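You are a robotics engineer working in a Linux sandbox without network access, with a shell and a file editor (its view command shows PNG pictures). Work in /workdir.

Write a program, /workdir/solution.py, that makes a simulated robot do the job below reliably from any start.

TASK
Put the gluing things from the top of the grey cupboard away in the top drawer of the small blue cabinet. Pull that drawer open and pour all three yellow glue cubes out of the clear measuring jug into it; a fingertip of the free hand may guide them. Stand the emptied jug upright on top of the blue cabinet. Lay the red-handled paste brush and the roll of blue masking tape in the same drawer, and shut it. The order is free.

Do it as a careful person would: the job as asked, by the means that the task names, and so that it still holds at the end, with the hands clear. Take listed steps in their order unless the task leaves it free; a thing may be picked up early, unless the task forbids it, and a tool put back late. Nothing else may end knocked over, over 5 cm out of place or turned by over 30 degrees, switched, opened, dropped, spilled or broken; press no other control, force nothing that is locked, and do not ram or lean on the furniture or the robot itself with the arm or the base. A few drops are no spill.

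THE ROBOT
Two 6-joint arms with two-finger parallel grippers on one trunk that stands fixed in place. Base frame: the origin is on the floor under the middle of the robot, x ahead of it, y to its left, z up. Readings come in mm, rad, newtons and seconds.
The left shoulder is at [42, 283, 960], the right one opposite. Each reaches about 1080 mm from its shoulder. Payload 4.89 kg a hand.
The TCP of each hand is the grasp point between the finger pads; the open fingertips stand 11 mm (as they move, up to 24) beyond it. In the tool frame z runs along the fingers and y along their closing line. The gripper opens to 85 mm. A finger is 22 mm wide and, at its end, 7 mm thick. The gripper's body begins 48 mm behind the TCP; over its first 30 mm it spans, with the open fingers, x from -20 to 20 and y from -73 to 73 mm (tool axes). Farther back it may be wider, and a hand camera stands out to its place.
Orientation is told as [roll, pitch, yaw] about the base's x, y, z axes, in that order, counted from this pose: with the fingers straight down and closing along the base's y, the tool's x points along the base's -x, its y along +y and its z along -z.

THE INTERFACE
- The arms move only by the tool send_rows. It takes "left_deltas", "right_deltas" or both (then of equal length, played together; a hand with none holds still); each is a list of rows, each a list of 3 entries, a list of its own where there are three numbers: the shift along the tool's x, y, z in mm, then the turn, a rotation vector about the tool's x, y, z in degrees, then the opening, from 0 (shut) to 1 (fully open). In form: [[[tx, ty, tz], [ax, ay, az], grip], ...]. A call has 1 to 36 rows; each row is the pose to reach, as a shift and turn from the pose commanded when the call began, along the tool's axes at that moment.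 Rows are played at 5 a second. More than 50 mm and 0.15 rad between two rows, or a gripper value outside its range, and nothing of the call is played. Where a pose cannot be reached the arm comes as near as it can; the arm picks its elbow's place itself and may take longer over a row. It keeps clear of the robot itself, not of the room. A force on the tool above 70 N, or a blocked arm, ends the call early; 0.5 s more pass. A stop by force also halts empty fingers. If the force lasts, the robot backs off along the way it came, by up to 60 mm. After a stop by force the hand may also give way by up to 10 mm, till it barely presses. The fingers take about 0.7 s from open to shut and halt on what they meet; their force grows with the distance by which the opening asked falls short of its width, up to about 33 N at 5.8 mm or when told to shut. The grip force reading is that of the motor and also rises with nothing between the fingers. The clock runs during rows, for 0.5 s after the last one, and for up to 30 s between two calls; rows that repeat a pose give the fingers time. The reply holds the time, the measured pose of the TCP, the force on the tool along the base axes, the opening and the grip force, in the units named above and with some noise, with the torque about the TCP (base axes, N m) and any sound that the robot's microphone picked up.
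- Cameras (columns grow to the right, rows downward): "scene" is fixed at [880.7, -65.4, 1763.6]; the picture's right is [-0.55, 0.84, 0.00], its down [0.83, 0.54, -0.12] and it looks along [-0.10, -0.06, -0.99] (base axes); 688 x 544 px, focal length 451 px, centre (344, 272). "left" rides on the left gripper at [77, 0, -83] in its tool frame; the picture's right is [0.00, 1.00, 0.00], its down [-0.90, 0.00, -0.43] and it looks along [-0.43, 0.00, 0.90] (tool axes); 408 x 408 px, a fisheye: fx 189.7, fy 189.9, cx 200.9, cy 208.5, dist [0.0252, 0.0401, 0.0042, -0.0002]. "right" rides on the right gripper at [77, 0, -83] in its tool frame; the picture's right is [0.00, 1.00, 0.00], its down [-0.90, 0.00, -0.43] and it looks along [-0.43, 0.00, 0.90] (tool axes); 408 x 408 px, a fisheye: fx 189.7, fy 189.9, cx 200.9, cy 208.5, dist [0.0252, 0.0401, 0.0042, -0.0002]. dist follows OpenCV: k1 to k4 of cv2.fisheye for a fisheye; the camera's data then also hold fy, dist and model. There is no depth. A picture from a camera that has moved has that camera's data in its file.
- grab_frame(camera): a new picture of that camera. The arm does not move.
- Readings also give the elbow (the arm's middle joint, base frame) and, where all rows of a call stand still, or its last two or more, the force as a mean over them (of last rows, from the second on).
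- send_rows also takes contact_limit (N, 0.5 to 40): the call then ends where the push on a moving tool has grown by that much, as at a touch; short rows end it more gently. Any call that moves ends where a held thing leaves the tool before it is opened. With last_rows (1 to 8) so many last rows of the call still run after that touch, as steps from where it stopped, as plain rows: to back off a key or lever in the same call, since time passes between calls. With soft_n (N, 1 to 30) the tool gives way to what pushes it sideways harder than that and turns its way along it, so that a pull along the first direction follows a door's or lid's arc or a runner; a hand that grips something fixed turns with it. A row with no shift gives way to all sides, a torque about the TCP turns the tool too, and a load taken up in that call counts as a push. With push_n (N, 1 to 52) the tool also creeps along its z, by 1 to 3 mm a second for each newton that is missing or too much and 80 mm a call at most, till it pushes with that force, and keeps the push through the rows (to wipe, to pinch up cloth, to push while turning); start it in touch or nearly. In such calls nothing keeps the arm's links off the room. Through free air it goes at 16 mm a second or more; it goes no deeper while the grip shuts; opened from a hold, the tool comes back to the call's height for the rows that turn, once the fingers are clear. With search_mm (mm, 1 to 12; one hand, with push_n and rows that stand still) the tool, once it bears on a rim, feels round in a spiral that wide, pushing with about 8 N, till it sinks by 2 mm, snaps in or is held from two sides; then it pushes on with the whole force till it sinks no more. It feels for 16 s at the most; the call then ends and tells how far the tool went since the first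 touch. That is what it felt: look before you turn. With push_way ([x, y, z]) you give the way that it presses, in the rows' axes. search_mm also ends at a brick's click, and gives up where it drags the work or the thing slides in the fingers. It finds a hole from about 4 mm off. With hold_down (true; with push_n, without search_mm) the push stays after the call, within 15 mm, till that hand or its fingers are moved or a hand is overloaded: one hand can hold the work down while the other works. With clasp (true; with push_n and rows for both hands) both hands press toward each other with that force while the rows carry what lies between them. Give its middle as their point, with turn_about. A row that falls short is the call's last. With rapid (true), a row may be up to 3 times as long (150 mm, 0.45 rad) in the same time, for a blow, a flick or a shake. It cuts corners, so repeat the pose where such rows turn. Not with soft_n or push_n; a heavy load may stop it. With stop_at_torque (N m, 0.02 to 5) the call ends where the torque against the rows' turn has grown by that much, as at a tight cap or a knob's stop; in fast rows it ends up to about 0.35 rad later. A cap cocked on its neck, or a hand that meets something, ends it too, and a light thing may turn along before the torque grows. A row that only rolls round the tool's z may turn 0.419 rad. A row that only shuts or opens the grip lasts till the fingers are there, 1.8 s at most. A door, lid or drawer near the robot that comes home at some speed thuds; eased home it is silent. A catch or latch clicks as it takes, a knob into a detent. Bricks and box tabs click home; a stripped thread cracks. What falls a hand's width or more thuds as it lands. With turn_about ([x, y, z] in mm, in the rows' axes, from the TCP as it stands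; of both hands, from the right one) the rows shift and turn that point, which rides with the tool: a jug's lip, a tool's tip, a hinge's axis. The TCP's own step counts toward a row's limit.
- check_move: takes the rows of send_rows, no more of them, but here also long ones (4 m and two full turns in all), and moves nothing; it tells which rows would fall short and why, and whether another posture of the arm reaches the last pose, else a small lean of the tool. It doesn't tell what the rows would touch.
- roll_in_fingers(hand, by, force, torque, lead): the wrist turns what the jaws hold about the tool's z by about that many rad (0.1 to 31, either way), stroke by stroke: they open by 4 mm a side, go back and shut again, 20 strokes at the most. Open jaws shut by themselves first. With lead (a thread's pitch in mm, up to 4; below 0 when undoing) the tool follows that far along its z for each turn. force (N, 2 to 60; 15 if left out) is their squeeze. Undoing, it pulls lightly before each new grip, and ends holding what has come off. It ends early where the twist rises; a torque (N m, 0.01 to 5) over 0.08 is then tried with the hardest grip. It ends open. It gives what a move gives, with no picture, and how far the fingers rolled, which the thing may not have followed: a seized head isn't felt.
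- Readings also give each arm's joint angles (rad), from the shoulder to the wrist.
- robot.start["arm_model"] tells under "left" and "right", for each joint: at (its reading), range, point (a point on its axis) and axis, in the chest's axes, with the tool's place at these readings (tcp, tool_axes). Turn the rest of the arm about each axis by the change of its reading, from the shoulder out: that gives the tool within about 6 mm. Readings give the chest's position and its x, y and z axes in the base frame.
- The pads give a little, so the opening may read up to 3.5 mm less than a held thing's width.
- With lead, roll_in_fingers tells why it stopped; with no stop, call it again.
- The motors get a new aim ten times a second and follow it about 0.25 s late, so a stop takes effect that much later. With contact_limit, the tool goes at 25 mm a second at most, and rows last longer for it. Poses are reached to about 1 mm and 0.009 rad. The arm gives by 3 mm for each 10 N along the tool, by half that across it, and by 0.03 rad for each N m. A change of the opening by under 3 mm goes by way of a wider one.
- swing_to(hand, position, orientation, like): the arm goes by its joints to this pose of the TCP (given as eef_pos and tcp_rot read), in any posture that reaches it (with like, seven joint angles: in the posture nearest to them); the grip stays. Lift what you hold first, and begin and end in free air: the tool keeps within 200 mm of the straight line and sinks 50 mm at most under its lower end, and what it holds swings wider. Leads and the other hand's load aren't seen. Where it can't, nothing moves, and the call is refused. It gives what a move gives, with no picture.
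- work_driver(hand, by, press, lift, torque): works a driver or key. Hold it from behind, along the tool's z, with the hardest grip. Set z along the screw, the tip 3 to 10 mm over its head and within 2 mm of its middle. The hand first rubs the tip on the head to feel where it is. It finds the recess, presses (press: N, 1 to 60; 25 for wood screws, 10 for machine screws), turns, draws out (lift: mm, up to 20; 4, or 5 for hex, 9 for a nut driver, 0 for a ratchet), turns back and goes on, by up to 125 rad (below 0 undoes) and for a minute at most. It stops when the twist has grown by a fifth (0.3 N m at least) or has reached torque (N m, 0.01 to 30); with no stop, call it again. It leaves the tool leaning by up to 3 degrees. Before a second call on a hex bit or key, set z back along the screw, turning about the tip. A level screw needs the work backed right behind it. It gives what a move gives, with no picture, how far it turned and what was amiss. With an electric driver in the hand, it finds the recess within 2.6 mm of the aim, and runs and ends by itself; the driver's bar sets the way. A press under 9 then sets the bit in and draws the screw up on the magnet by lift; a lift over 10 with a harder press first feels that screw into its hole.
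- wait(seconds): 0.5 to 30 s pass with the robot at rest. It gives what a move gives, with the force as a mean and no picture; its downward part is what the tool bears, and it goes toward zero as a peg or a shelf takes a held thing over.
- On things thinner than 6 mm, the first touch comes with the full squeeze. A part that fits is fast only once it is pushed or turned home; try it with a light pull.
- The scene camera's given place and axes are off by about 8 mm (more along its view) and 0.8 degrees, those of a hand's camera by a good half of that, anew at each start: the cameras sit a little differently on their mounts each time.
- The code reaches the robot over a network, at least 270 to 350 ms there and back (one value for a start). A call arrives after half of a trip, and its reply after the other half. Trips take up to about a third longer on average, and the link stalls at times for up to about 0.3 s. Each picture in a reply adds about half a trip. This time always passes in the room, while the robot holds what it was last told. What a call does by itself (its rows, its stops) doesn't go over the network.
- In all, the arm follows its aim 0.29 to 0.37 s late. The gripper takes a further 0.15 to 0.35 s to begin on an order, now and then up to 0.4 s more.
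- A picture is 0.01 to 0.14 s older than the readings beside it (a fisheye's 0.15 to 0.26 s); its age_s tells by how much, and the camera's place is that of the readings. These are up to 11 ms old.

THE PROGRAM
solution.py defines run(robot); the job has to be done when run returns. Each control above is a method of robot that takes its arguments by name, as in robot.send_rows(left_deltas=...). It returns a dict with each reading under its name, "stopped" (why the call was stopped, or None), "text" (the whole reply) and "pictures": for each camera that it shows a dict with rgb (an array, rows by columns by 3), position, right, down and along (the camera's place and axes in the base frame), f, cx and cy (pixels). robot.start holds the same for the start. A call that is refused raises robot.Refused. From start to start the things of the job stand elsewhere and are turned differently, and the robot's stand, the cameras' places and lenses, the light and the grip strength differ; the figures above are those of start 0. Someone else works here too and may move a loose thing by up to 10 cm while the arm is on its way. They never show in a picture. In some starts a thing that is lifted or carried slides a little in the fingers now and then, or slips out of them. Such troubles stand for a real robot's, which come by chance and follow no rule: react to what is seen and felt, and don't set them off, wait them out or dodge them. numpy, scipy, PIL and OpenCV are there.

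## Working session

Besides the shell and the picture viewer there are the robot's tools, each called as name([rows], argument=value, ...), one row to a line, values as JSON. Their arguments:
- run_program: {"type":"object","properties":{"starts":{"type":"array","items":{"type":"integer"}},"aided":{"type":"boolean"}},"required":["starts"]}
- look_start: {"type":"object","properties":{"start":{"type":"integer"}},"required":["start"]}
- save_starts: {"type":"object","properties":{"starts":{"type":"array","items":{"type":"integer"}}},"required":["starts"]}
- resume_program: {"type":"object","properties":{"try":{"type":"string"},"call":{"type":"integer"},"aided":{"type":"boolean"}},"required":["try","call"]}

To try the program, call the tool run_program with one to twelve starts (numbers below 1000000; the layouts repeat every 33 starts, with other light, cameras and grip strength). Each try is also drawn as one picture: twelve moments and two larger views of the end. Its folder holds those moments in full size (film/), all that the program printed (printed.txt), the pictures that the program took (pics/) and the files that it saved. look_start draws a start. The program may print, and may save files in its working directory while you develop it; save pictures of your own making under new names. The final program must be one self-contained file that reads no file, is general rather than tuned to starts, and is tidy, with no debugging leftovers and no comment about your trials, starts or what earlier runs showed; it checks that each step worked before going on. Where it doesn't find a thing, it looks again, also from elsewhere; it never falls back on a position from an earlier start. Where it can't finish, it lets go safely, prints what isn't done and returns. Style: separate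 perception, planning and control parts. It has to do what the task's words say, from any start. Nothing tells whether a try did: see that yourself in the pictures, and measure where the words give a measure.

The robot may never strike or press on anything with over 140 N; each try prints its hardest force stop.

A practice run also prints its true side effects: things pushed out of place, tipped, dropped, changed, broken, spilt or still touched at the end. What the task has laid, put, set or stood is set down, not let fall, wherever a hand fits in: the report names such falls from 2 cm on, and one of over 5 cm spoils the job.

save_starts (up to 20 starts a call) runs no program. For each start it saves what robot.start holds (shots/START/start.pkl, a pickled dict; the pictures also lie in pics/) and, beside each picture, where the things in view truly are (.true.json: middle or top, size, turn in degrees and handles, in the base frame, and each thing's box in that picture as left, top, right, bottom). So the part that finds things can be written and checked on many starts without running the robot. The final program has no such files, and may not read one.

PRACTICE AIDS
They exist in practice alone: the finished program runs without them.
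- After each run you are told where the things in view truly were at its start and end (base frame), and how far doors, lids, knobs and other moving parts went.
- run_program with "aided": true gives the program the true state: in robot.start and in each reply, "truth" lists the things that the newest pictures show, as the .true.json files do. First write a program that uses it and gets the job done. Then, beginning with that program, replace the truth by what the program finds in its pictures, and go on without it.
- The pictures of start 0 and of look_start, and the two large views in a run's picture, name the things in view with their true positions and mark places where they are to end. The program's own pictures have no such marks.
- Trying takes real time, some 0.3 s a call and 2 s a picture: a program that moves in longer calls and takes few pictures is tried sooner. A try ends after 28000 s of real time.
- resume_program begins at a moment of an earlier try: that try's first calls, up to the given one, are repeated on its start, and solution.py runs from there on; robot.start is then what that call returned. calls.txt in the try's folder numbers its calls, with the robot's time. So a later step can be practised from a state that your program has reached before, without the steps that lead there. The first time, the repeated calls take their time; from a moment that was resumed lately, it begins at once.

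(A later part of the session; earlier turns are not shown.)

```bash
cd /workdir && cat src/c_planning.py
```

```text
# ======================================================================
# Planning
# ======================================================================

STANDOFF = 110.0        # from where a grasp is approached
LIFT = 45.0             # how high a thing is carried over its support
HOVER = 18.0            # where the feeling descent onto a support begins
TRANSIT_MARGIN = 22.0
CLOSE_MARGIN = 1.5
WRISTS = (1, -1)        # the two postures of a wrist: the sign of its middle joint
CAMERA_IN_TOOL = (77.0, 0.0, -83.0)
JOINT_WEIGHTS = np.array([1.0, 1.0, 0.7, 0.4, 0.4, 0.2])


class Arm:
    """Kinematics of one arm. The left one is worked out as the mirror image of the right."""
    JOINTS = [0, 1, 3, 4, 5, 6]

    def __init__(self, hand, model, chest):
        self.hand = hand
        self.mirror = np.array([1.0, 1.0 if hand == "right" else -1.0, 1.0])
        points, axes = np.array(model["point"])[self.JOINTS], np.array(model["axis"])[self.JOINTS]
        self.base = points[0] + chest
        self.limits = np.array(model["range"])[self.JOINTS].T
        self.upper, self.fore = (np.linalg.norm(np.cross(points[k + 1] - points[k], axes[1])) for k in (1, 2))
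        self.shoulder_offset, self.elbow_offset, _, self.wrist_offset = np.abs((points[1:5] - points[0]) @ axes[1])
        self.wrist_length = abs((points[5] - points[4]) @ axes[4])
        self.tool_length = abs((np.array(model["tcp"]) - points[4]) @ axes[5])

    @staticmethod
    def _plane(azimuth):
        cos, sin = np.cos(azimuth), np.sin(azimuth)
        return np.stack([cos, sin, 0 * cos], -1), np.stack([-sin, cos, 0 * cos], -1), np.array([0.0, 0.0, 1.0])

    def _chain(self, joints):
        """Elbow and wrist in the arm's plane, the plane's normal, and the wrist's axes (base frame)."""
        ahead, side, up = self._plane(joints[..., 0])
        shoulder, elbow, bend, swivel, roll = (joints[..., k, None] for k in range(1, 6))
        elbow_at = self.upper * (np.sin(shoulder) * ahead + np.cos(shoulder) * up)
        wrist_at = elbow_at + self.fore * (np.sin(shoulder + elbow) * ahead + np.cos(shoulder + elbow) * up)
        pitch = shoulder + elbow - bend
        stem = np.cos(pitch) * ahead - np.sin(pitch) * up
        z = np.cos(swivel) * side - np.sin(swivel) * (np.sin(pitch) * ahead + np.cos(pitch) * up)
        x = -np.cos(roll) * stem - np.sin(roll) * np.cross(z, stem)
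        return [vector * self.mirror for vector in (elbow_at, wrist_at, side, stem, x, z)]

    def poses(self, joints):
        _, wrist, side, stem, x, z = self._chain(joints)
        poses = np.tile(np.eye(4), joints.shape[:-1] + (1, 1))
        tcp = self.base + wrist + self.wrist_offset * side + self.wrist_length * stem + self.tool_length * z
        poses[..., :3, :] = np.stack([x, np.cross(z, x), z, tcp], -1)
        return poses

    def solve(self, poses, wrist):
        """Joint angles, elbow up, for these tool poses; and how strained each is (inf: out of reach)."""
        x, z = poses[..., :3, 0] * self.mirror, poses[..., :3, 2] * self.mirror
        centre = (place_of(poses) - self.base) * self.mirror - self.tool_length * z
        radius = np.maximum(np.hypot(centre[..., 0], centre[..., 1]), self.wrist_offset)
        azimuth = np.arctan2(centre[..., 1], centre[..., 0]) - np.arcsin(self.wrist_offset / radius)
        ahead, side, up = self._plane(azimuth)
        swivel = wrist * np.arccos(np.clip(dot(z, side), -1, 1))
        pitch = np.arctan2(-wrist * dot(z, ahead), -wrist * z[..., 2])
        stem = np.cos(pitch)[..., None] * ahead - np.sin(pitch)[..., None] * up
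        out, high = dot(centre - self.wrist_length * stem, ahead), (centre - self.wrist_length * stem)[..., 2]
        elbow = np.arccos(np.clip((out ** 2 + high ** 2 - self.upper ** 2 - self.fore ** 2)
                                  / (2 * self.upper * self.fore), -1, 1))
        shoulder = np.arctan2(out, high) - np.arctan2(self.fore * np.sin(elbow), self.upper + self.fore * np.cos(elbow))
        middle = self.limits[:, 3].mean()
        bend = middle + wrapped(shoulder + elbow - pitch - middle)
        roll = np.arctan2(-dot(x, np.cross(z, stem)), -dot(x, stem))
        joints = np.stack([azimuth, shoulder, elbow, bend, swivel, roll], -1)
        slack = np.minimum.reduce([(elbow - 0.2) / 0.45, (np.abs(np.sin(swivel)) - 0.3) / 0.35,
                                   (self.room(joints) - 0.05) / 0.3, (radius - 260) / 120])
        return joints, np.where(slack > 0, np.clip(1 - slack, 0, 1), np.inf)

    def room(self, joints):
        """The least angle left to a joint's limit."""
        return np.minimum(joints - self.limits[0], self.limits[1] - joints).min(-1)

    def spheres(self, joints):
        """Rows of (x, y, z, radius) round the upper arm, the forearm and the wrist."""
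        elbow, wrist, side, stem, _, z = (vector[..., None, :] for vector in self._chain(joints))

        def row(a, b, count, radius):
            centres = self.base + a + np.linspace(0, 1, count)[:, None] * (b - a)
            return np.concatenate([centres, np.full(centres.shape[:-1] + (1,), radius)], -1)

        shoulder, inner, outer = self.shoulder_offset * side, self.elbow_offset * side, self.wrist_offset * side
        hub = wrist + outer + self.wrist_length * stem
        upper = [row(0 * side - (0, 0, 90), 0 * side, 2, 75), row(shoulder, elbow + shoulder, 6, 66)]
        fore = [row(elbow + inner, wrist + inner, 7, 62)]
        hand_side = [row(wrist + 0.5 * outer, wrist + outer - 20 * stem, 2, 52),
                     row(hub - 50 * stem, hub - 20 * z, 2, 52), row(hub + 30 * z, hub + 80 * z, 2, 50)]
        return [np.concatenate(part, -2) for part in (upper, fore, hand_side)]

    @property
    def parked(self):
        """Joint angles with the arm drawn in and turned aside."""
        return np.array([-1.0, -0.3, 1.9, 1.6, math.pi / 2, -1.0])


def balls(centres, radius):
    centres = np.asarray(centres, float).reshape(-1, 3)
    return np.column_stack([centres, np.full(len(centres), radius)])


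def moved_balls(poses, spheres):
    centres = transform(poses, spheres[:, :3])
    return np.concatenate([centres, np.broadcast_to(spheres[:, 3:], centres.shape[:-1] + (1,))], -1)


def hand_spheres(width):
    """Spheres round the gripper and its camera, in the tool frame."""
    tip, half = fingertip(width), width / 2
    parts = [balls(grid([0], [-18, 18], [-68]), 26), balls(grid([0], [0], [-105, -135]), 46),
             balls((85, 0, -95), 31), balls((55, 0, -120), 22)]
    for side in (-1, 1):
        knuckle, elbow = np.array([0, side * (half + 17), tip - 50]), np.array([0, side * (46 + half / 5), tip - 92])
        parts += [balls(grid([-7.5, 7.5], [side * (half + 3.5)], [tip - 3.5, tip - 16]), 3.5),
                  balls((0, side * (half + 9), tip - 32), 11), balls(knuckle, 16),
                  balls((knuckle + elbow) / 2, 18), balls(elbow, 21)]
    return np.concatenate(parts)


HAND_HULL = np.concatenate([balls((0, 0, -5), 52), balls((0, 0, -70), 76), balls((80, 0, -100), 36)])


@dataclass
class Shape:
    """A loose thing as spheres (for carrying), as a rough hull, and as boxes (as an obstacle)."""
    spheres: np.ndarray
    hull: np.ndarray
    boxes: list


SHAPES = {
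    "jug": Shape(
        np.concatenate([balls(circle(41, 10, 12), 10), balls(circle(51, 135, 16), 10), balls((69, 0, 138), 7),
                        balls(circle(33, 32, 8), 20), balls(circle(39, 112, 8), 20), balls((0, 0, 56), 54),
                        balls((0, 0, 86), 57), balls(grid([STRAP_X], [0], [42, 70, 130]), 12)]),
        balls((0, 0, 75), 96),
        [((-60, -60, 0), (JUG_LIP, 60, JUG_HEIGHT)), ((-101, -12, 0), (-60, 12, JUG_HEIGHT))]),
    "tape": Shape(
        balls(circle(45.5, 11, 20), 11), balls((0, 0, 12), 58),
        [((-x, -y, 0), (x, y, TAPE_HEIGHT)) for x, y in ((56, 22), (43, 43), (22, 56))]),
    "brush": Shape(
        np.concatenate([balls([(x, side * max(0.0, np.interp(x, (-60, -35, 10), (7, 3, 17.5))), 8)
                               for x in span(-102, 102, 15) for side in (-1, 1)], 8)]),
        balls(grid([-70, 0, 70], [0], [8]), 48),
        [((-110, -15, 0), (-10, 15, BRUSH_HEIGHT)), ((-10, -26, 0), (BRUSH_END, 26, BRUSH_HEIGHT))]),
}

TRUNK_BOXES = [((-105, -565, 740), (185, 565, 800)), ((-75, -75, 0), (75, 75, 800)),
               ((-100, -35, 800), (-30, 35, 2000))]


@dataclass
class Layout:
    """What is known of the room."""
    cabinet: np.ndarray
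    opening: float = 0.0
    things: dict = field(default_factory=dict)
    cubes: list = field(default_factory=list)
    clutter: list = field(default_factory=list)

    @property
    def cupboard_top(self):
        return Area(self.cabinet, CUPBOARD_X, CUPBOARD_Y, CUPBOARD_TOP)

    @property
    def cabinet_top(self):
        return Area(self.cabinet, (CABINET_FRONT, -CABINET_FRONT), (-CABINET_WIDTH / 2, CABINET_WIDTH / 2), CABINET_TOP)

    @property
    def drawer_floor(self):
        front = CABINET_FRONT - self.opening + PANEL_THICKNESS
        return Area(self.cabinet, (front, front + DRAWER_LENGTH), (-DRAWER_HALF_WIDTH, DRAWER_HALF_WIDTH), DRAWER_FLOOR)

    def furniture(self):
        """Boxes (frame, low corner, high corner) of all that is fixed."""
        half, (back, left), (front, right) = CABINET_WIDTH / 2, *np.array([CUPBOARD_X, CUPBOARD_Y]).T[::-1]
        middle = (left + right) / 2
        boxes = [((CABINET_FRONT, -half, 0), (-CABINET_FRONT, half, CABINET_TOP)),
                 ((BAR_X - 8, -65, 0), (CABINET_FRONT, 65, PANEL_BOTTOM - 35)),
                 ((front, right, 0), (back, left, CUPBOARD_TOP)),
                 ((front - 45, middle - 65, 450), (front, middle + 65, CUPBOARD_TOP - 20)),
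                 ((front, right - 400, 0), (back, right, CUPBOARD_TOP)),
                 ((WALL_X, -3000, 0), (WALL_X + 500, 3000, 3000))] + self.clutter
        return [(self.cabinet, *box) for box in boxes] + [(np.eye(4), *box) for box in TRUNK_BOXES]

    def drawer(self):
        front, half = CABINET_FRONT - self.opening, DRAWER_HALF_WIDTH
        boxes = [((front, -PANEL_HALF_WIDTH, PANEL_BOTTOM), (front + PANEL_THICKNESS, PANEL_HALF_WIDTH, PANEL_TOP)),
                 ((BAR_X - self.opening - 6, -62, BAR_Z - 6), (front, 62, BAR_Z + 6)),
                 ((front, -half, PANEL_BOTTOM - 30), (CABINET_FRONT, half, DRAWER_FLOOR)),
                 ((front, half, PANEL_BOTTOM), (CABINET_FRONT, half + 8, DRAWER_RIM)),
                 ((front, -half - 8, PANEL_BOTTOM), (CABINET_FRONT, -half, DRAWER_RIM))]
        return [(self.cabinet, *box) for box in boxes]

    def loose(self, without=()):
        boxes = [(pose, *box) for name, pose in self.things.items() if name not in without
                 for box in SHAPES[name].boxes]
        return boxes + [(pose, (-19, -19, 0), (19, 19, CUBE_SIDE)) for pose in self.cubes]

    def obstacles(self, without=()):
        return self.furniture() + self.drawer() + self.loose(without)


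def box_clearance(spheres, boxes):
    """The least gap between spheres (n, m, 4) and boxes, for each of the n."""
    spheres = spheres.astype(np.float32)
    least, last = np.full(spheres.shape[:-1], 1e4, np.float32), None
    for frame, low, high in boxes:
        if frame is not last:
            offsets = (spheres[..., :3] - place_of(frame).astype(np.float32)).reshape(-1, 3)
            local, last = (frame[:3, :3].T.astype(np.float32) @ offsets.T).reshape(3, *least.shape), frame
        x, y, z = (np.maximum(float(a) - values, values - float(b)) for values, a, b in zip(local, low, high))
        outside = np.sqrt(np.maximum(x, 0) ** 2 + np.maximum(y, 0) ** 2 + np.maximum(z, 0) ** 2)
        least = np.minimum(least, outside + np.minimum(np.maximum(np.maximum(x, y), z), 0))
    return (least - spheres[..., 3]).min(-1)


def sphere_clearance(a, b):
    distances = np.linalg.norm(a[..., :, None, :3] - b[..., None, :, :3], axis=-1)
    return (distances - a[..., :, None, 3] - b[..., None, :, 3]).min((-1, -2))


class Space:
    """Where one arm may go, with its fingers at some opening and maybe a thing in them."""

    def __init__(self, arm, boxes, other_arm, width, name=None, hold=None):
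        self.arm, self.boxes, self.other_arm = arm, boxes, other_arm
        self.body, self.hull = hand_spheres(width), HAND_HULL
        if name:
            self.body = np.concatenate([self.body, moved_balls(inverse(hold), SHAPES[name].spheres)])
            self.hull = np.concatenate([self.hull, moved_balls(inverse(hold), SHAPES[name].hull)])

    def clearance(self, joints):
        poses = self.arm.poses(joints)
        upper, fore, wrist = self.arm.spheres(joints)
        hull = moved_balls(poses, self.hull)
        outer = np.concatenate([wrist, hull], -2)
        room = box_clearance(np.concatenate([fore, wrist, moved_balls(poses, self.body)], -2), self.boxes)
        return np.minimum.reduce([room, sphere_clearance(upper, outer), sphere_clearance(fore, hull) + 25,
                                  sphere_clearance(np.concatenate([upper, fore, outer], -2), self.other_arm) - 20])

    def strain(self, poses, wrist, margin=CLOSE_MARGIN):
        """Strain at each pose; inf where it is out of reach or in collision."""
        joints, strain = self.arm.solve(poses, wrist)
        reached = np.flatnonzero(np.isfinite(strain))
        for part in np.array_split(reached, 1 + len(reached) // 400) if len(reached) else ():
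            strain[part[self.clearance(joints[part]) < margin]] = np.inf
        return strain

    def follows(self, poses, wrist, margin=CLOSE_MARGIN):
        """Whether the tool can run through these poses in one sweep."""
        joints, strain = self.arm.solve(poses, wrist)
        return bool(np.isfinite(strain).all() and np.abs(np.diff(joints, axis=0)).max(initial=0) < 0.6
                    and (self.clearance(joints) >= margin).all())

    def route(self, start, goal):
        """Joint angles, close together, that lead from start to goal through free air; or None."""
        nodes = np.concatenate([[start, goal], self._stopovers(start, goal)])
        room = self.clearance(nodes)
        keep = (room > TRANSIT_MARGIN) & (self.arm.room(nodes) > 0.1) & (nodes[:, 2] > 0.4)
        keep[:2] = True
        nodes, room = nodes[keep], np.minimum(room[keep] - 1, TRANSIT_MARGIN)
        costs = np.linalg.norm((nodes[:, None] - nodes) * JOINT_WEIGHTS, axis=-1) + 0.1
        passed = set()
        for _ in range(300):
            total, before = dijkstra(costs, indices=0, return_predecessors=True)
            if not np.isfinite(total[1]):
                return None
            chain = [1]
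            while chain[0] != 0:
                chain.insert(0, before[chain[0]])
            legs = {(a, b): joint_line(nodes[a], nodes[b]) for a, b in zip(chain, chain[1:])}
            for (a, b), leg in legs.items():
                travelled = np.linspace(0, 2.0 * len(leg), len(leg))
                needed = np.minimum(np.minimum(room[a] + travelled, room[b] + travelled[::-1]), TRANSIT_MARGIN)
< truncated lines 282-343 >
...dth / 2 - 7, width / 2 + 7], [fingertip(width)])
    tcp_height = 3.0 - transform(attitude, corners)[..., 2].min(-1)
    back = (tcp_height - anchors[:, 2, 3]) / -attitude[:, 2, 2]
    return anchors @ attitude @ shift(0, 0, -back), np.abs(lean) / (30 * DEG) + np.abs(skew) / (12 * DEG)


def grasps_for(name):
    leans = (0, 12, -12, 24, -24, 35, -35, 45, -45, 52, -52)
    if name == "tape":
        wall = turn("z", np.arange(0, 360, 18) * DEG) @ shift(0, (TAPE_RADIUS + TAPE_HOLE_RADIUS) / 2, 13)
        return Grasps(*pinches(wall, 18, leans, (0, 10, -10)), approach_width=48, width=18, release_width=32)
    if name == "brush":
        ferrule = shift(np.array([34.0]), 0, 10)
        return Grasps(*pinches(ferrule, 50, leans, (0, 5, -5)), approach_width=78, width=50, release_width=62)
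    side, pitch, roll = grid((1, -1), np.array([3, 12, 22]) * DEG, (0, math.pi)).T
    holds = (shift(STRAP_X, 0, 104) @ turn("y", -2 * DEG) @ turn("z", side * math.pi / 2)
             @ turn("y", pitch - math.pi / 2) @ FINGERS_DOWN @ turn("z", roll) @ shift(0, 0, -10))
    return Grasps(holds, pitch / (30 * DEG), approach_width=28, width=STRAP_THICKNESS, release_width=28)


@dataclass
class Transfer:
    """How one hand takes a thing, maybe pours it out, and sets it down."""
    hand: str
    wrist: int
    hold: np.ndarray
    goal: np.ndarray
    cost: float
    pour: np.ndarray = None


@dataclass
class Stroke:
    """How one hand slides the drawer: its poses on the bar, and the opening reached."""
    hand: str
    wrist: int
    poses: np.ndarray
    opening: float


POUR_TILTS = np.array([0, 30, 60, 80, 95, 108, 150]) * DEG
POUR_LIP_HEIGHTS = DRAWER_FLOOR + np.array([284, 259, 199, 139, 79, 40, 40])


def pouring_poses(spots, tilts):
    """Poses of the jug at these tilts; a spot lies under its lip and points the way it pours."""
    heights = np.interp(tilts, POUR_TILTS, POUR_LIP_HEIGHTS) - DRAWER_FLOOR
    return spots @ shift(0, 0, heights) @ turn("y", tilts) @ shift(-JUG_LIP, 0, -JUG_HEIGHT)


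def pouring_tilts(final):
    return np.concatenate([span(0, 90 * DEG, 4.5 * DEG)[:-1], span(90 * DEG, final, 1.5 * DEG)])


class Planner:
    """Chooses hands, grasps, goals and paths for the layout and the arms' present postures."""

    def __init__(self, arms, layout, joints):
        self.arms, self.layout, self.joints = arms, layout, joints

    def space(self, hand, width, boxes=None, name=None, hold=None, other_parked=False):
        other = self.arms[HANDS[1 - HANDS.index(hand)]]
        joints = other.parked if other_parked else self.joints(other.hand)
        spheres = np.concatenate([*other.spheres(joints), moved_balls(other.poses(joints), HAND_HULL)])
        boxes = self.layout.obstacles([name]) if boxes is None else boxes
        return Space(self.arms[hand], boxes, spheres, width, name, hold)

    def _travel(self, hand, poses, wrist):
        return np.abs(self.arms[hand].solve(poses, wrist)[0] - self.joints(hand)) @ JOINT_WEIGHTS

    def view(self, target, eye, hands=HANDS, level_with=None):
        """Hand and joint angles for a picture of target from about eye, fingers out of its way."""
        options = []
        for hand in hands:
            nearer, roll = grid((0, 50, 110, 180, 260, 350), np.arange(0, 360, 20) * DEG).T
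            eyes = eye + nearer[:, None] * unit(np.append((self.arms[hand].base - eye)[:2], 0))
            sight = unit(target - eyes)
            poses = (shift(*eyes.T) @ turn("z", np.arctan2(sight[:, 1], sight[:, 0]))
                     @ turn("y", np.arccos(sight[:, 2])) @ turn("z", roll) @ turn("y", 6 * DEG)
                     @ shift(*-np.array(CAMERA_IN_TOOL)))
            askew = 0 if level_with is None else 4 * (1 - np.abs(poses[:, :3, 1] @ level_with))
            space = self.space(hand, FULL_OPENING, other_parked=True)
            for wrist in WRISTS:
                costs = (space.strain(poses, wrist, TRANSIT_MARGIN) + nearer / 80 + askew
                         + 0.3 * self._travel(hand, poses, wrist))
                best = np.argmin(costs)
                options.append((costs[best], hand, self.arms[hand].solve(poses[best], wrist)[0]))
        cost, hand, joints = min(options, key=lambda option: option[0])
        if not np.isfinite(cost):
            raise Setback("no place to look from")
        return hand, joints

    def bar_poses(self, openings, steepest, skew, flip):
        """Tool poses on the drawer's bar; the hand stands up as the drawer comes out."""
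        pitch = np.interp(openings, (30, 240), (55 * DEG, steepest))
        return (self.layout.cabinet @ shift(BAR_X - openings, 0, BAR_Z) @ turn("y", pitch - math.pi / 2)
                @ turn("x", skew) @ turn("z", flip) @ FINGERS_DOWN @ shift(0, 0, -12))

    def stroke(self, targets):
        """The best way to slide the drawer to the first of these openings that can be reached."""
        boxes = self.layout.furniture() + [box for box in self.layout.loose() if box[0][2, 3] > DRAWER_RIM]
        for target in targets:
            options = []
            for hand, wrist, steepest, skew, flip in itertools.product(
                    HANDS, WRISTS, (55, 68, 80, 90), (0, 15, -15, 30, -30), (90, -90)):
                poses = self.bar_poses(span(self.layout.opening, target, 12), steepest * DEG, skew * DEG, flip * DEG)
                strain = self.arms[hand].solve(poses, wrist)[1].max()
                cost = (strain + (steepest - 55) ** 2 / 600 + abs(skew) / 30
                        + 0.1 * self._travel(hand, poses[0], wrist))
                options.append((cost, Stroke(hand, wrist, poses, target)))
            for cost, stroke in sorted(options, key=lambda option: option[0]):
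                if not np.isfinite(cost):
                    break
                first, last = stroke.poses[[0, -1]]
                whole = np.concatenate([first @ shift(0, 0, span(-STANDOFF, 0, 25)), stroke.poses,
                                        last @ shift(0, 0, span(0, -STANDOFF, 25))])
                if self.space(stroke.hand, 30, boxes, other_parked=True).follows(whole, stroke.wrist, 4):
                    return stroke
        raise Setback("the drawer's handle cannot be reached")

    def _picks(self, hand, name, grasps):
        """The grasps by which this hand can take the thing, cheapest first, as (cost, wrist, hold)."""
        space = self.space(hand, grasps.approach_width, self.layout.obstacles([name]), other_parked=True)
        picks, options = self.layout.things[name] @ grasps.holds, []
        for wrist in WRISTS:
            strain = space.strain(picks, wrist)
            for poses, margin in ((picks @ shift(0, 0, -STANDOFF), 15), (picks @ shift(0, 0, -30), CLOSE_MARGIN),
                                  (shift(0, 0, LIFT) @ picks, CLOSE_MARGIN)):
                usable = np.isfinite(strain)
                strain[usable] = np.maximum(strain[usable], space.strain(poses[usable], wrist, margin))
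            costs = grasps.costs + 2 * strain + 0.05 * self._travel(hand, picks, wrist)
            options += [(costs[k], wrist, grasps.holds[k]) for k in np.flatnonzero(np.isfinite(costs))]
        options.sort(key=lambda option: option[0])
        return (option for option in options
                if space.follows(self.layout.things[name] @ option[2] @ shift(0, 0, span(-STANDOFF, 0, 22)), option[1]))

    def placement(self, hand, wrist, name, hold, start, goals, other_parked=False):
        """The cheapest goal to which the thing can be carried from start, as (cost, goal, path); or None."""
        grasps, (poses, costs) = grasps_for(name), goals
        tools = poses @ hold
        costs = costs + 2 * self.arms[hand].solve(tools, wrist)[1] + 0.1 * np.abs(yaw_of(tools @ inverse(start)))
        order = np.argsort(costs)[:np.isfinite(costs).sum()]
        boxes = self.layout.obstacles([name])
        order = order[box_clearance(moved_balls(tools[order], hand_spheres(grasps.release_width)), boxes)
                      >= CLOSE_MARGIN][:120]
        empty = self.space(hand, grasps.release_width, boxes, other_parked=other_parked)
        loaded = self.space(hand, grasps.width, boxes, name, hold, other_parked)
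        for k in order[np.isfinite(empty.strain(tools[order], wrist))][:6]:
            if empty.follows(leaving_poses(name, tools[k]), wrist):
                path = loaded.carry(start, shift(0, 0, HOVER) @ tools[k], wrist)
                if path is not None:
                    return costs[k], poses[k], path
        return None

    def pouring(self, hand, wrist, hold, start, final_tilt, other_parked=False):
        """The best spot to pour at, as (cost, spot, path from start to the upright pose there); or None."""
        spots, costs = self._pouring_spots()
        space = self.space(hand, STRAP_THICKNESS, None, "jug", hold, other_parked)
        key_poses = pouring_poses(spots[:, None], np.array([0, 80 * DEG, 108 * DEG, final_tilt])) @ hold
        costs = costs + 2 * self.arms[hand].solve(key_poses, wrist)[1].max(-1)
        order = np.argsort(costs)[:np.isfinite(costs).sum()]
        for column in (3, 2, 0):
            order = order[np.isfinite(space.strain(key_poses[order, column], wrist, 10))]
        for k in order[:8]:
            poses = pouring_poses(spots[k], pouring_tilts(final_tilt)) @ hold
            if space.follows(poses, wrist, 8):
                path = space.carry(start, poses[0], wrist)
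                if path is not None:
                    return costs[k], spots[k], path
        return None

    def _pouring_spots(self):
        """Spots with room for the cubes to run out, best those that gather them at one end."""
        floor = self.layout.drawer_floor
        low, high = np.array([floor.xs[0], floor.ys[0]]), np.array([CABINET_FRONT, floor.ys[1]])
        x, y, yaw = grid(span(low[0] + 55, high[0] - 55, 20), span(low[1] + 55, high[1] - 55, 22),
                         np.arange(0, 360, 15) * DEG).T
        lips, ways = np.column_stack([x, y]), np.column_stack([np.cos(yaw), np.sin(yaw)]) + 1e-9
        run = np.maximum((low - lips) / ways, (high - lips) / ways).min(-1)
        rests = np.clip(lips + 100 * ways, low + 20, high - 20)
        costs = np.maximum(125 - run, 0) / 25 + 1.5 - np.abs(rests[:, 0] - (low[0] + high[0]) / 2) / 90
        costs += 0.4 - np.abs(rests[:, 1]) / 200
        return (self.layout.cabinet @ level(x, y, DRAWER_FLOOR, yaw))[run > 95], costs[run > 95]

    def transfer(self, name, goals, hands=HANDS, final_tilt=None):
        """The best way to bring a thing to one of the goals, pouring on the way if a tilt is given; or None."""
        grasps, best = grasps_for(name), None
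        if not len(goals[0]):
            return None
        for hand in hands:
            for cost, wrist, hold in itertools.islice(self._picks(hand, name, grasps), 250):
                if best and cost + goals[1].min() > best.cost - 0.3:
                    break
                start, spot = shift(0, 0, LIFT) @ self.layout.things[name] @ hold, None
                if final_tilt:
                    pouring = self.pouring(hand, wrist, hold, start, final_tilt, True)
                    if pouring is None:
                        continue
                    cost, spot, start = cost + pouring[0], pouring[1], pouring[2][-1]
                placement = self.placement(hand, wrist, name, hold, start, goals, True)
                if placement and (best is None or cost + placement[0] < best.cost):
                    best = Transfer(hand, wrist, hold, placement[1], cost + placement[0], spot)
        return best

    def _goals(self, name, area, margin, step, yaws, boxes):
        """Poses of a thing on an area, and the room round it at each, the area itself left aside."""
        x, y, yaw = grid(span(area.xs[0] + margin, area.xs[1] - margin, step),
                         span(area.ys[0] + margin, area.ys[1] - margin, step), np.array(yaws) * DEG).T
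        poses = area.frame @ level(x, y, area.z, yaw)
        standing = [box for box in boxes if box[0][2, 3] + box[2][2] > area.z + 1]
        return poses, box_clearance(moved_balls(poses, SHAPES[name].spheres), standing)

    def cabinet_goals(self):
        """Where the jug may stand on the cabinet: best in the middle."""
        area = self.layout.cabinet_top
        poses, room = self._goals("jug", area, 76, 25, range(0, 360, 12), self.layout.obstacles(["jug"]))
        costs = np.linalg.norm(place_of(inverse(area.frame) @ poses)[:, :2], axis=1) / 90
        return poses[room > 15], costs[room > 15]

    def drawer_goals(self, name, on_top=False):
        """Where a thing may lie in the drawer: on its floor or, if so asked, on what lies there."""
        area = self.layout.drawer_floor
        area.xs, area.z = (area.xs[0], CABINET_FRONT), area.z + (CUBE_SIDE + 1) * on_top
        boxes = self.layout.obstacles([name])
        tapes, tape_room = self._goals("tape", area, TAPE_RADIUS + 6, 9, [0], self.layout.obstacles(["tape", name]))
        if name == "tape":
            poses = (tapes[tape_room > 3, None] @ turn("z", np.arange(0, 360, 18) * DEG)).reshape(-1, 4, 4)
            return poses, np.repeat(np.maximum(14 - tape_room[tape_room > 3], 0) / 10, 20)
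        yaws = [side + yaw for side in (0, 180) for yaw in range(-42, 43, 6)]
        poses, room = self._goals(name, area, 55, 9, yaws, boxes)
        poses, costs = poses[room > 4], np.maximum(14 - room[room > 4], 0) / 10
        if (tape_room > 5).any() and len(poses):
            rolls = transform(inverse(poses), place_of(tapes[tape_room > 5]))
            left = box_clearance(balls(rolls, TAPE_RADIUS)[:, None], [(np.eye(4), *box) for box in SHAPES[name].boxes])
            costs += np.clip(14 - left.reshape(len(poses), -1).max(-1), 0, 20) / 8
        return poses, costs

    def relay_goals(self, name, hand):
        """Free places on the cupboard where that hand can easily take the thing over."""
        area = self.layout.cupboard_top
        area.ys = (area.ys[1] - 420, area.ys[1])
        poses, room = self._goals(name, area, 78, 30, range(0, 360, 15), self.layout.obstacles([name]))
        toward = place_of(poses) - self.arms[hand].base
        costs = np.hypot(toward[:, 0], toward[:, 1]) / 40
        along = np.abs(dot(unit(toward * (1, 1, 0)), poses[:, :3, 0]))
        costs += {"jug": 4 * along, "brush": 4 * (1 - along), "tape": 0}[name]
        ends = transform(poses, SHAPES[name].spheres[:, :3] * (name == "brush"))
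        local = transform(inverse(area.frame), ends.reshape(-1, 3)).reshape(ends.shape)
        inside = (local[..., 0].min(-1) > area.xs[0] + 20) & (local[..., 1].max(-1) < area.ys[1] - 20)
        usable = inside & (room > 28)
        return poses[usable], costs[usable] - costs[usable].min(initial=1e9)


def leaving_poses(name, tool):
    """The way of the opened hand off a thing that it has set down."""
    if name == "jug":
        return tool @ shift(0, 0, span(0, -STANDOFF, 16))
    return shift(0, 0, span(0, STANDOFF + 20, 18)) @ tool
```

```bash
cd /workdir && sed -n 275,350p src/c_planning.py; cat dev/t_plan.py; cat dev/t_perc.py; cat dev/o1.txt dev/o2.txt
```

```text
            chain = [1]
            while chain[0] != 0:
                chain.insert(0, before[chain[0]])
            legs = {(a, b): joint_line(nodes[a], nodes[b]) for a, b in zip(chain, chain[1:])}
            for (a, b), leg in legs.items():
                travelled = np.linspace(0, 2.0 * len(leg), len(leg))
                needed = np.minimum(np.minimum(room[a] + travelled, room[b] + travelled[::-1]), TRANSIT_MARGIN)
                if (a, b) not in passed and (self.clearance(leg) < needed).any():
                    costs[a, b] = costs[b, a] = np.inf
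                    break
                passed.add((a, b))
            else:
                return np.concatenate([[start], *legs.values()])
        return None

    @staticmethod
    def _stopovers(start, goal):
        """Postures between two others, with the hand raised or drawn in."""
        mix, shoulder, elbow = grid([0, 0.5, 1], [0, -0.2, -0.45, -0.8], [0, -0.3, 0.3]).T
        nodes = start + mix[:, None] * (goal - start)
        nodes[:, 1:4] += np.column_stack([shoulder, elbow, shoulder + elbow])
        generator = np.random.default_rng(0)
        scattered = start + generator.random((60, 6)) * (goal - start) + generator.normal(0, 0.3, (60, 6))
        scattered[:, 1:3] = generator.uniform((-0.3, 1.2), (0.5, 2.1), (60, 2))
        return np.concatenate([nodes, scattered])

    def carry(self, start, goal, wrist):
        """Poses that bring a held thing from start to goal, turning it about the vertical only; or None."""
        short = yaw_of(goal @ inverse(start))
        top = max(start[2, 3], goal[2, 3])
        inward = unit(np.append((self.arm.base - place_of(start + goal) / 2)[:2], 0))
        for rise, drawn_in, yaw in itertools.product((0, 50, 120), (0, 120, -120, 240),
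                                                     (short, short - math.copysign(2 * math.pi, short))):
            a, b = (np.array([*place_of(pose)[:2], top + rise]) for pose in (start, goal))
            corners = np.array([a, (a + b) / 2 + drawn_in * inward, b])
            length = np.linalg.norm(np.diff(corners, axis=0), axis=1).sum()
            parts = np.linspace(0, 1, 2 + int(max(length / 28, abs(yaw) / 0.09)))
            across = turn("z", parts * yaw) @ start
            across[:, :3, 3] = np.column_stack([np.interp(parts, (0, 0.5, 1), axis) for axis in corners.T])
            up, down = straight(start, across[0], 22), straight(across[-1], goal, 22)
            if (self.follows(across, wrist, min(TRANSIT_MARGIN, 0.6 * LIFT))
                    and self.follows(np.concatenate([up, across, down]), wrist)):
                return np.concatenate([up, across[1:], down])
        return None


def joint_line(a, b):
    """Joint angles from a (left out) to b, in steps that suit one row each."""
    change = np.abs(b - a)
    count = max(1, math.ceil(change @ (1.0, 1.0, 0.7, 0.3, 0.3, 0.1) / 0.05), math.ceil(change.sum() / 0.2))
    return a + np.arange(1, count + 1)[:, None] / count * (b - a)


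@dataclass
class Grasps:
    """Ways to hold a thing: tool poses in its frame, with their costs."""
    holds: np.ndarray
    costs: np.ndarray
    approach_width: float
    width: float
    release_width: float


def pinches(anchors, width, leans, skews):
    """Pinches from above at anchor poses (closing along y), the fingertips just off the support."""
    index, flip, lean, skew = grid(range(len(anchors)), (0, math.pi), np.array(leans) * DEG, np.array(skews) * DEG).T
    anchors = anchors[index.astype(int)]
    attitude = turn("z", flip) @ turn("y", lean) @ turn("x", skew) @ FINGERS_DOWN
    corners = grid([-PAD_HALF_WIDTH, PAD_HALF_WIDTH], [-width / 2 - 7, width / 2 + 7], [fingertip(width)])
    tcp_height = 3.0 - transform(attitude, corners)[..., 2].min(-1)
    back = (tcp_height - anchors[:, 2, 3]) / -attitude[:, 2, 2]
    return anchors @ attitude @ shift(0, 0, -back), np.abs(lean) / (30 * DEG) + np.abs(skew) / (12 * DEG)


def grasps_for(name):
    leans = (0, 12, -12, 24, -24, 35, -35, 45, -45, 52, -52)
import sys,glob,pickle,json,time; sys.path.insert(0,'dev')
from t_perc import *
exec(open('src/c_planning.py').read())
def desc(p,L):
    if p is None: return 'None'
    g=inverse(L.cabinet)@p.goal; z=(p.goal@p.hold)[2,2]
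    s=f"{p.hand[0]}{p.wrist:+d} c{p.cost:.1f} lean{math.degrees(math.acos(-z)):.0f} at({g[0,3]:.0f},{g[1,3]:.0f},{yaw_of(g)/DEG:.0f})"
    if p.pour is not None: g=inverse(L.cabinet)@p.pour; s+=f" pour({g[0,3]:.0f},{g[1,3]:.0f},{yaw_of(g)/DEG:.0f})"
    return s
for i in map(int,sys.argv[1:]):
    d=pickle.load(open(f'shots/{i}/start.pkl','rb')); T=truth(i); t0=time.time()
    arms={h:Arm(h,d['arm_model'][h],np.array(d['chest position'])) for h in HANDS}
    L=Layout(T['cab'],things={k:T[k] for k in('jug','tape','brush')}); P=Planner(arms,L,lambda h:arms[h].parked)
    s=P.stroke((300,280,260,240)); L.opening=s.opening
    o=f"{i} drw {s.hand[0]}{s.wrist:+d} {s.opening} a{math.degrees(math.asin(-s.poses[-1][2,2])):.0f} {time.time()-t0:.0f}s"
    for name in('jug','brush','tape'):
        t0=time.time()
        G=lambda: P.cabinet_goals() if name=='jug' else P.drawer_goals(name)
        ft=135*DEG if name=='jug' else None
        p=P.transfer(name,G(),final_tilt=ft); o+=f" | {name} "+desc(p,L)
        if p is None or p.cost>5:
            keep=L.things[name]
            r=P.transfer(name,P.relay_goals(name,'left'),['right']); o+=' relay '+desc(r,L)
            if r:
                L.things[name]=r.goal; p2=P.transfer(name,G(),final_tilt=ft); o+=' then '+desc(p2,L); p=p2 or p
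        if p:
            L.things[name]=p.goal
            if p.pour is not None:
                rng=np.random.default_rng(i); f=L.drawer_floor
                for k in range(3):
                    c=(inverse(L.cabinet)@p.pour@shift(rng.uniform(60,140),(k-1)*36))[:2,3]
                    L.cubes.append(L.cabinet@shift(np.clip(c[0],f.xs[0]+18,f.xs[1]),np.clip(c[1],-82,82),DRAWER_FLOOR))
        o+=f" {time.time()-t0:.0f}s"
    print(o,flush=True)
import sys,glob,pickle,json,time; sys.path.insert(0,'dev')
exec(open('src/a_head.py').read()+open('src/b_perception.py').read())
def tool(d,h):
    T=np.eye(4); T[:3,:3]=Rotation.from_euler('xyz',d[h+'_tcp_rot']).as_matrix(); T[:3,3]=d[h+'_eef_pos']; return T@FINGERS_DOWN
def truth(i):
    T={}
    for c in ('scene','left','right'):
        for t in json.load(open(f'shots/{i}/pics/000_{c}.true.json'))['things']: T.setdefault(t['name'],t)
    c=T['drawer cabinet top']; o={'cab':level(*c['top'][:2],0,(c['yaw']+90)*DEG)}
    for k,n in (('tape','masking tape'),('brush','paste brush'),('jug','measuring jug')):
        t=T[n]; o[k]=level(*t['centre'][:2],800,t['yaw']*DEG)
    o['jug']=o['jug']@turn('z',math.pi)@shift(15.5,0,0)
    return o
def err(p,t,yaw=True):
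    if p is None: return 'None'
    e=inverse(t)@p; return f"({e[0,3]:5.1f},{e[1,3]:5.1f}"+(f",{yaw_of(e)/DEG:5.1f})" if yaw else ")")
if __name__=='__main__':
  for i in sorted(int(p.split('/')[1]) for p in glob.glob('shots/*')):
    d=pickle.load(open(f'shots/{i}/start.pkl','rb')); T=truth(i); t0=time.time()
    off={h:hand_camera_offset(d['pictures'][h],tool(d,h)) for h in HANDS}; t1=time.time()
    cs=[Camera(d['pictures']['scene'])]+[Camera(d['pictures'][h],off[h]) for h in HANDS]
    p=find_cabinet(cs); t2=time.time()
    p2,v=refine_cabinet(cs[1:],p)
    a=Area(T['cab'],(-230,215),CUPBOARD_Y,800)
    print(i,off['left'].round(1),off['right'].round(1),'cab',err(p,T['cab']),err(p2,T['cab']),round(v,2),'tape',err(find_tape(cs[0],a),T['tape'],0),err(find_tape(cs[2],a),T['tape'],0),'brush',err(find_brush(cs[0],a),T['brush']),err(find_brush(cs[2],a),T['brush']),f'{t1-t0:.1f} {t2-t1:.1f} {time.time()-t2:.1f}')
0 drw r+1 300 a80 1s | jug r-1 c1.3 lean78 at(-25,-21,96) pour(-372,27,150) 1s | brush r+1 c0.2 lean0 at(-351,9,-144) 1s | tape r+1 c1.8 lean24 at(-262,-38,162) 0s
15 drw l+1 300 a68 0s | jug l+1 c3.2 lean68 at(0,0,48) pour(-391,9,15) 1s | brush None relay r+1 c2.8 lean35 at(-142,-443,-60) then l+1 c3.8 lean35 at(-325,-9,138) 2s | tape None relay r+1 c2.0 lean52 at(-142,-296,45) then l+1 c1.7 lean12 at(-423,-38,-18) 2s
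9 drw r-1 300 a55 0s | jug None relay None 0s | brush None relay None 65s | tape r+1 c0.1 lean0 at(-334,-13,108) 2s
24 drw r-1 240 a90 5s | jug None relay r+1 c3.3 lean68 at(-142,-296,60) then None 2s | brush r+1 c2.4 lean0 at(-317,36,-24) 0s | tape r+1 c1.2 lean0 at(-363,-38,72) 1s
26 drw l+1 300 a45 0s | jug r-1 c1.1 lean87 at(-0,-0,84) pour(-274,-27,90) 0s | brush r+1 c2.9 lean24 at(-334,-45,12) 1s | tape l+1 c1.1 lean12 at(-414,30,-144) 0s
13 drw r-1 300 a68 0s | jug r-1 c0.6 lean87 at(0,0,72) pour(-391,9,135) 0s | brush r+1 c0.7 lean12 at(-325,36,-162) 1s | tape r+1 c2.2 lean35 at(-262,-30,18) 0s
16 drw l-1 300 a68 0s | jug l-1 c1.6 lean87 at(0,0,72) pour(-294,-27,75) 2s | brush r+1 c1.5 lean24 at(-360,-36,18) 2s | tape r+1 c1.9 lean24 at(-414,38,54) 0s
28 drw l-1 300 a68 0s | jug None relay r-1 c0.9 lean87 at(-142,-296,75) then l-1 c1.1 lean87 at(0,0,72) pour(-294,-27,75) 3s | brush r+1 c1.4 lean12 at(-325,-18,-150) 1s | tape r+1 c2.5 lean35 at(-414,38,-108) 0s
8 drw l-1 300 a68 0s | jug r-1 c1.7 lean87 at(-99,-21,84) pour(-391,9,135) 1s | brush r+1 c0.2 lean0 at(-369,9,-144) 1s | tape None relay None 176s
30 drw r+1 300 a75 0s | jug l+1 c2.9 lean68 at(0,0,60) pour(-313,45,15) 2s | brush r+1 c0.8 lean12 at(-360,-36,18) 1s | tape r+1 c1.2 lean0 at(-423,30,126) 0s
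31 drw r-1 300 a55 0s | jug None relay None 0s | brush r+1 c0.9 lean24 at(-334,36,-168) 2s | tape None relay None 201s
5 drw l-1 280 a90 2s | jug r-1 c3.7 lean87 at(0,21,84) pour(-274,-27,90) 1s | brush r+1 c0.1 lean0 at(-324,-27,24) 0s | tape r+1 c1.1 lean0 at(-394,30,18) 0s
```

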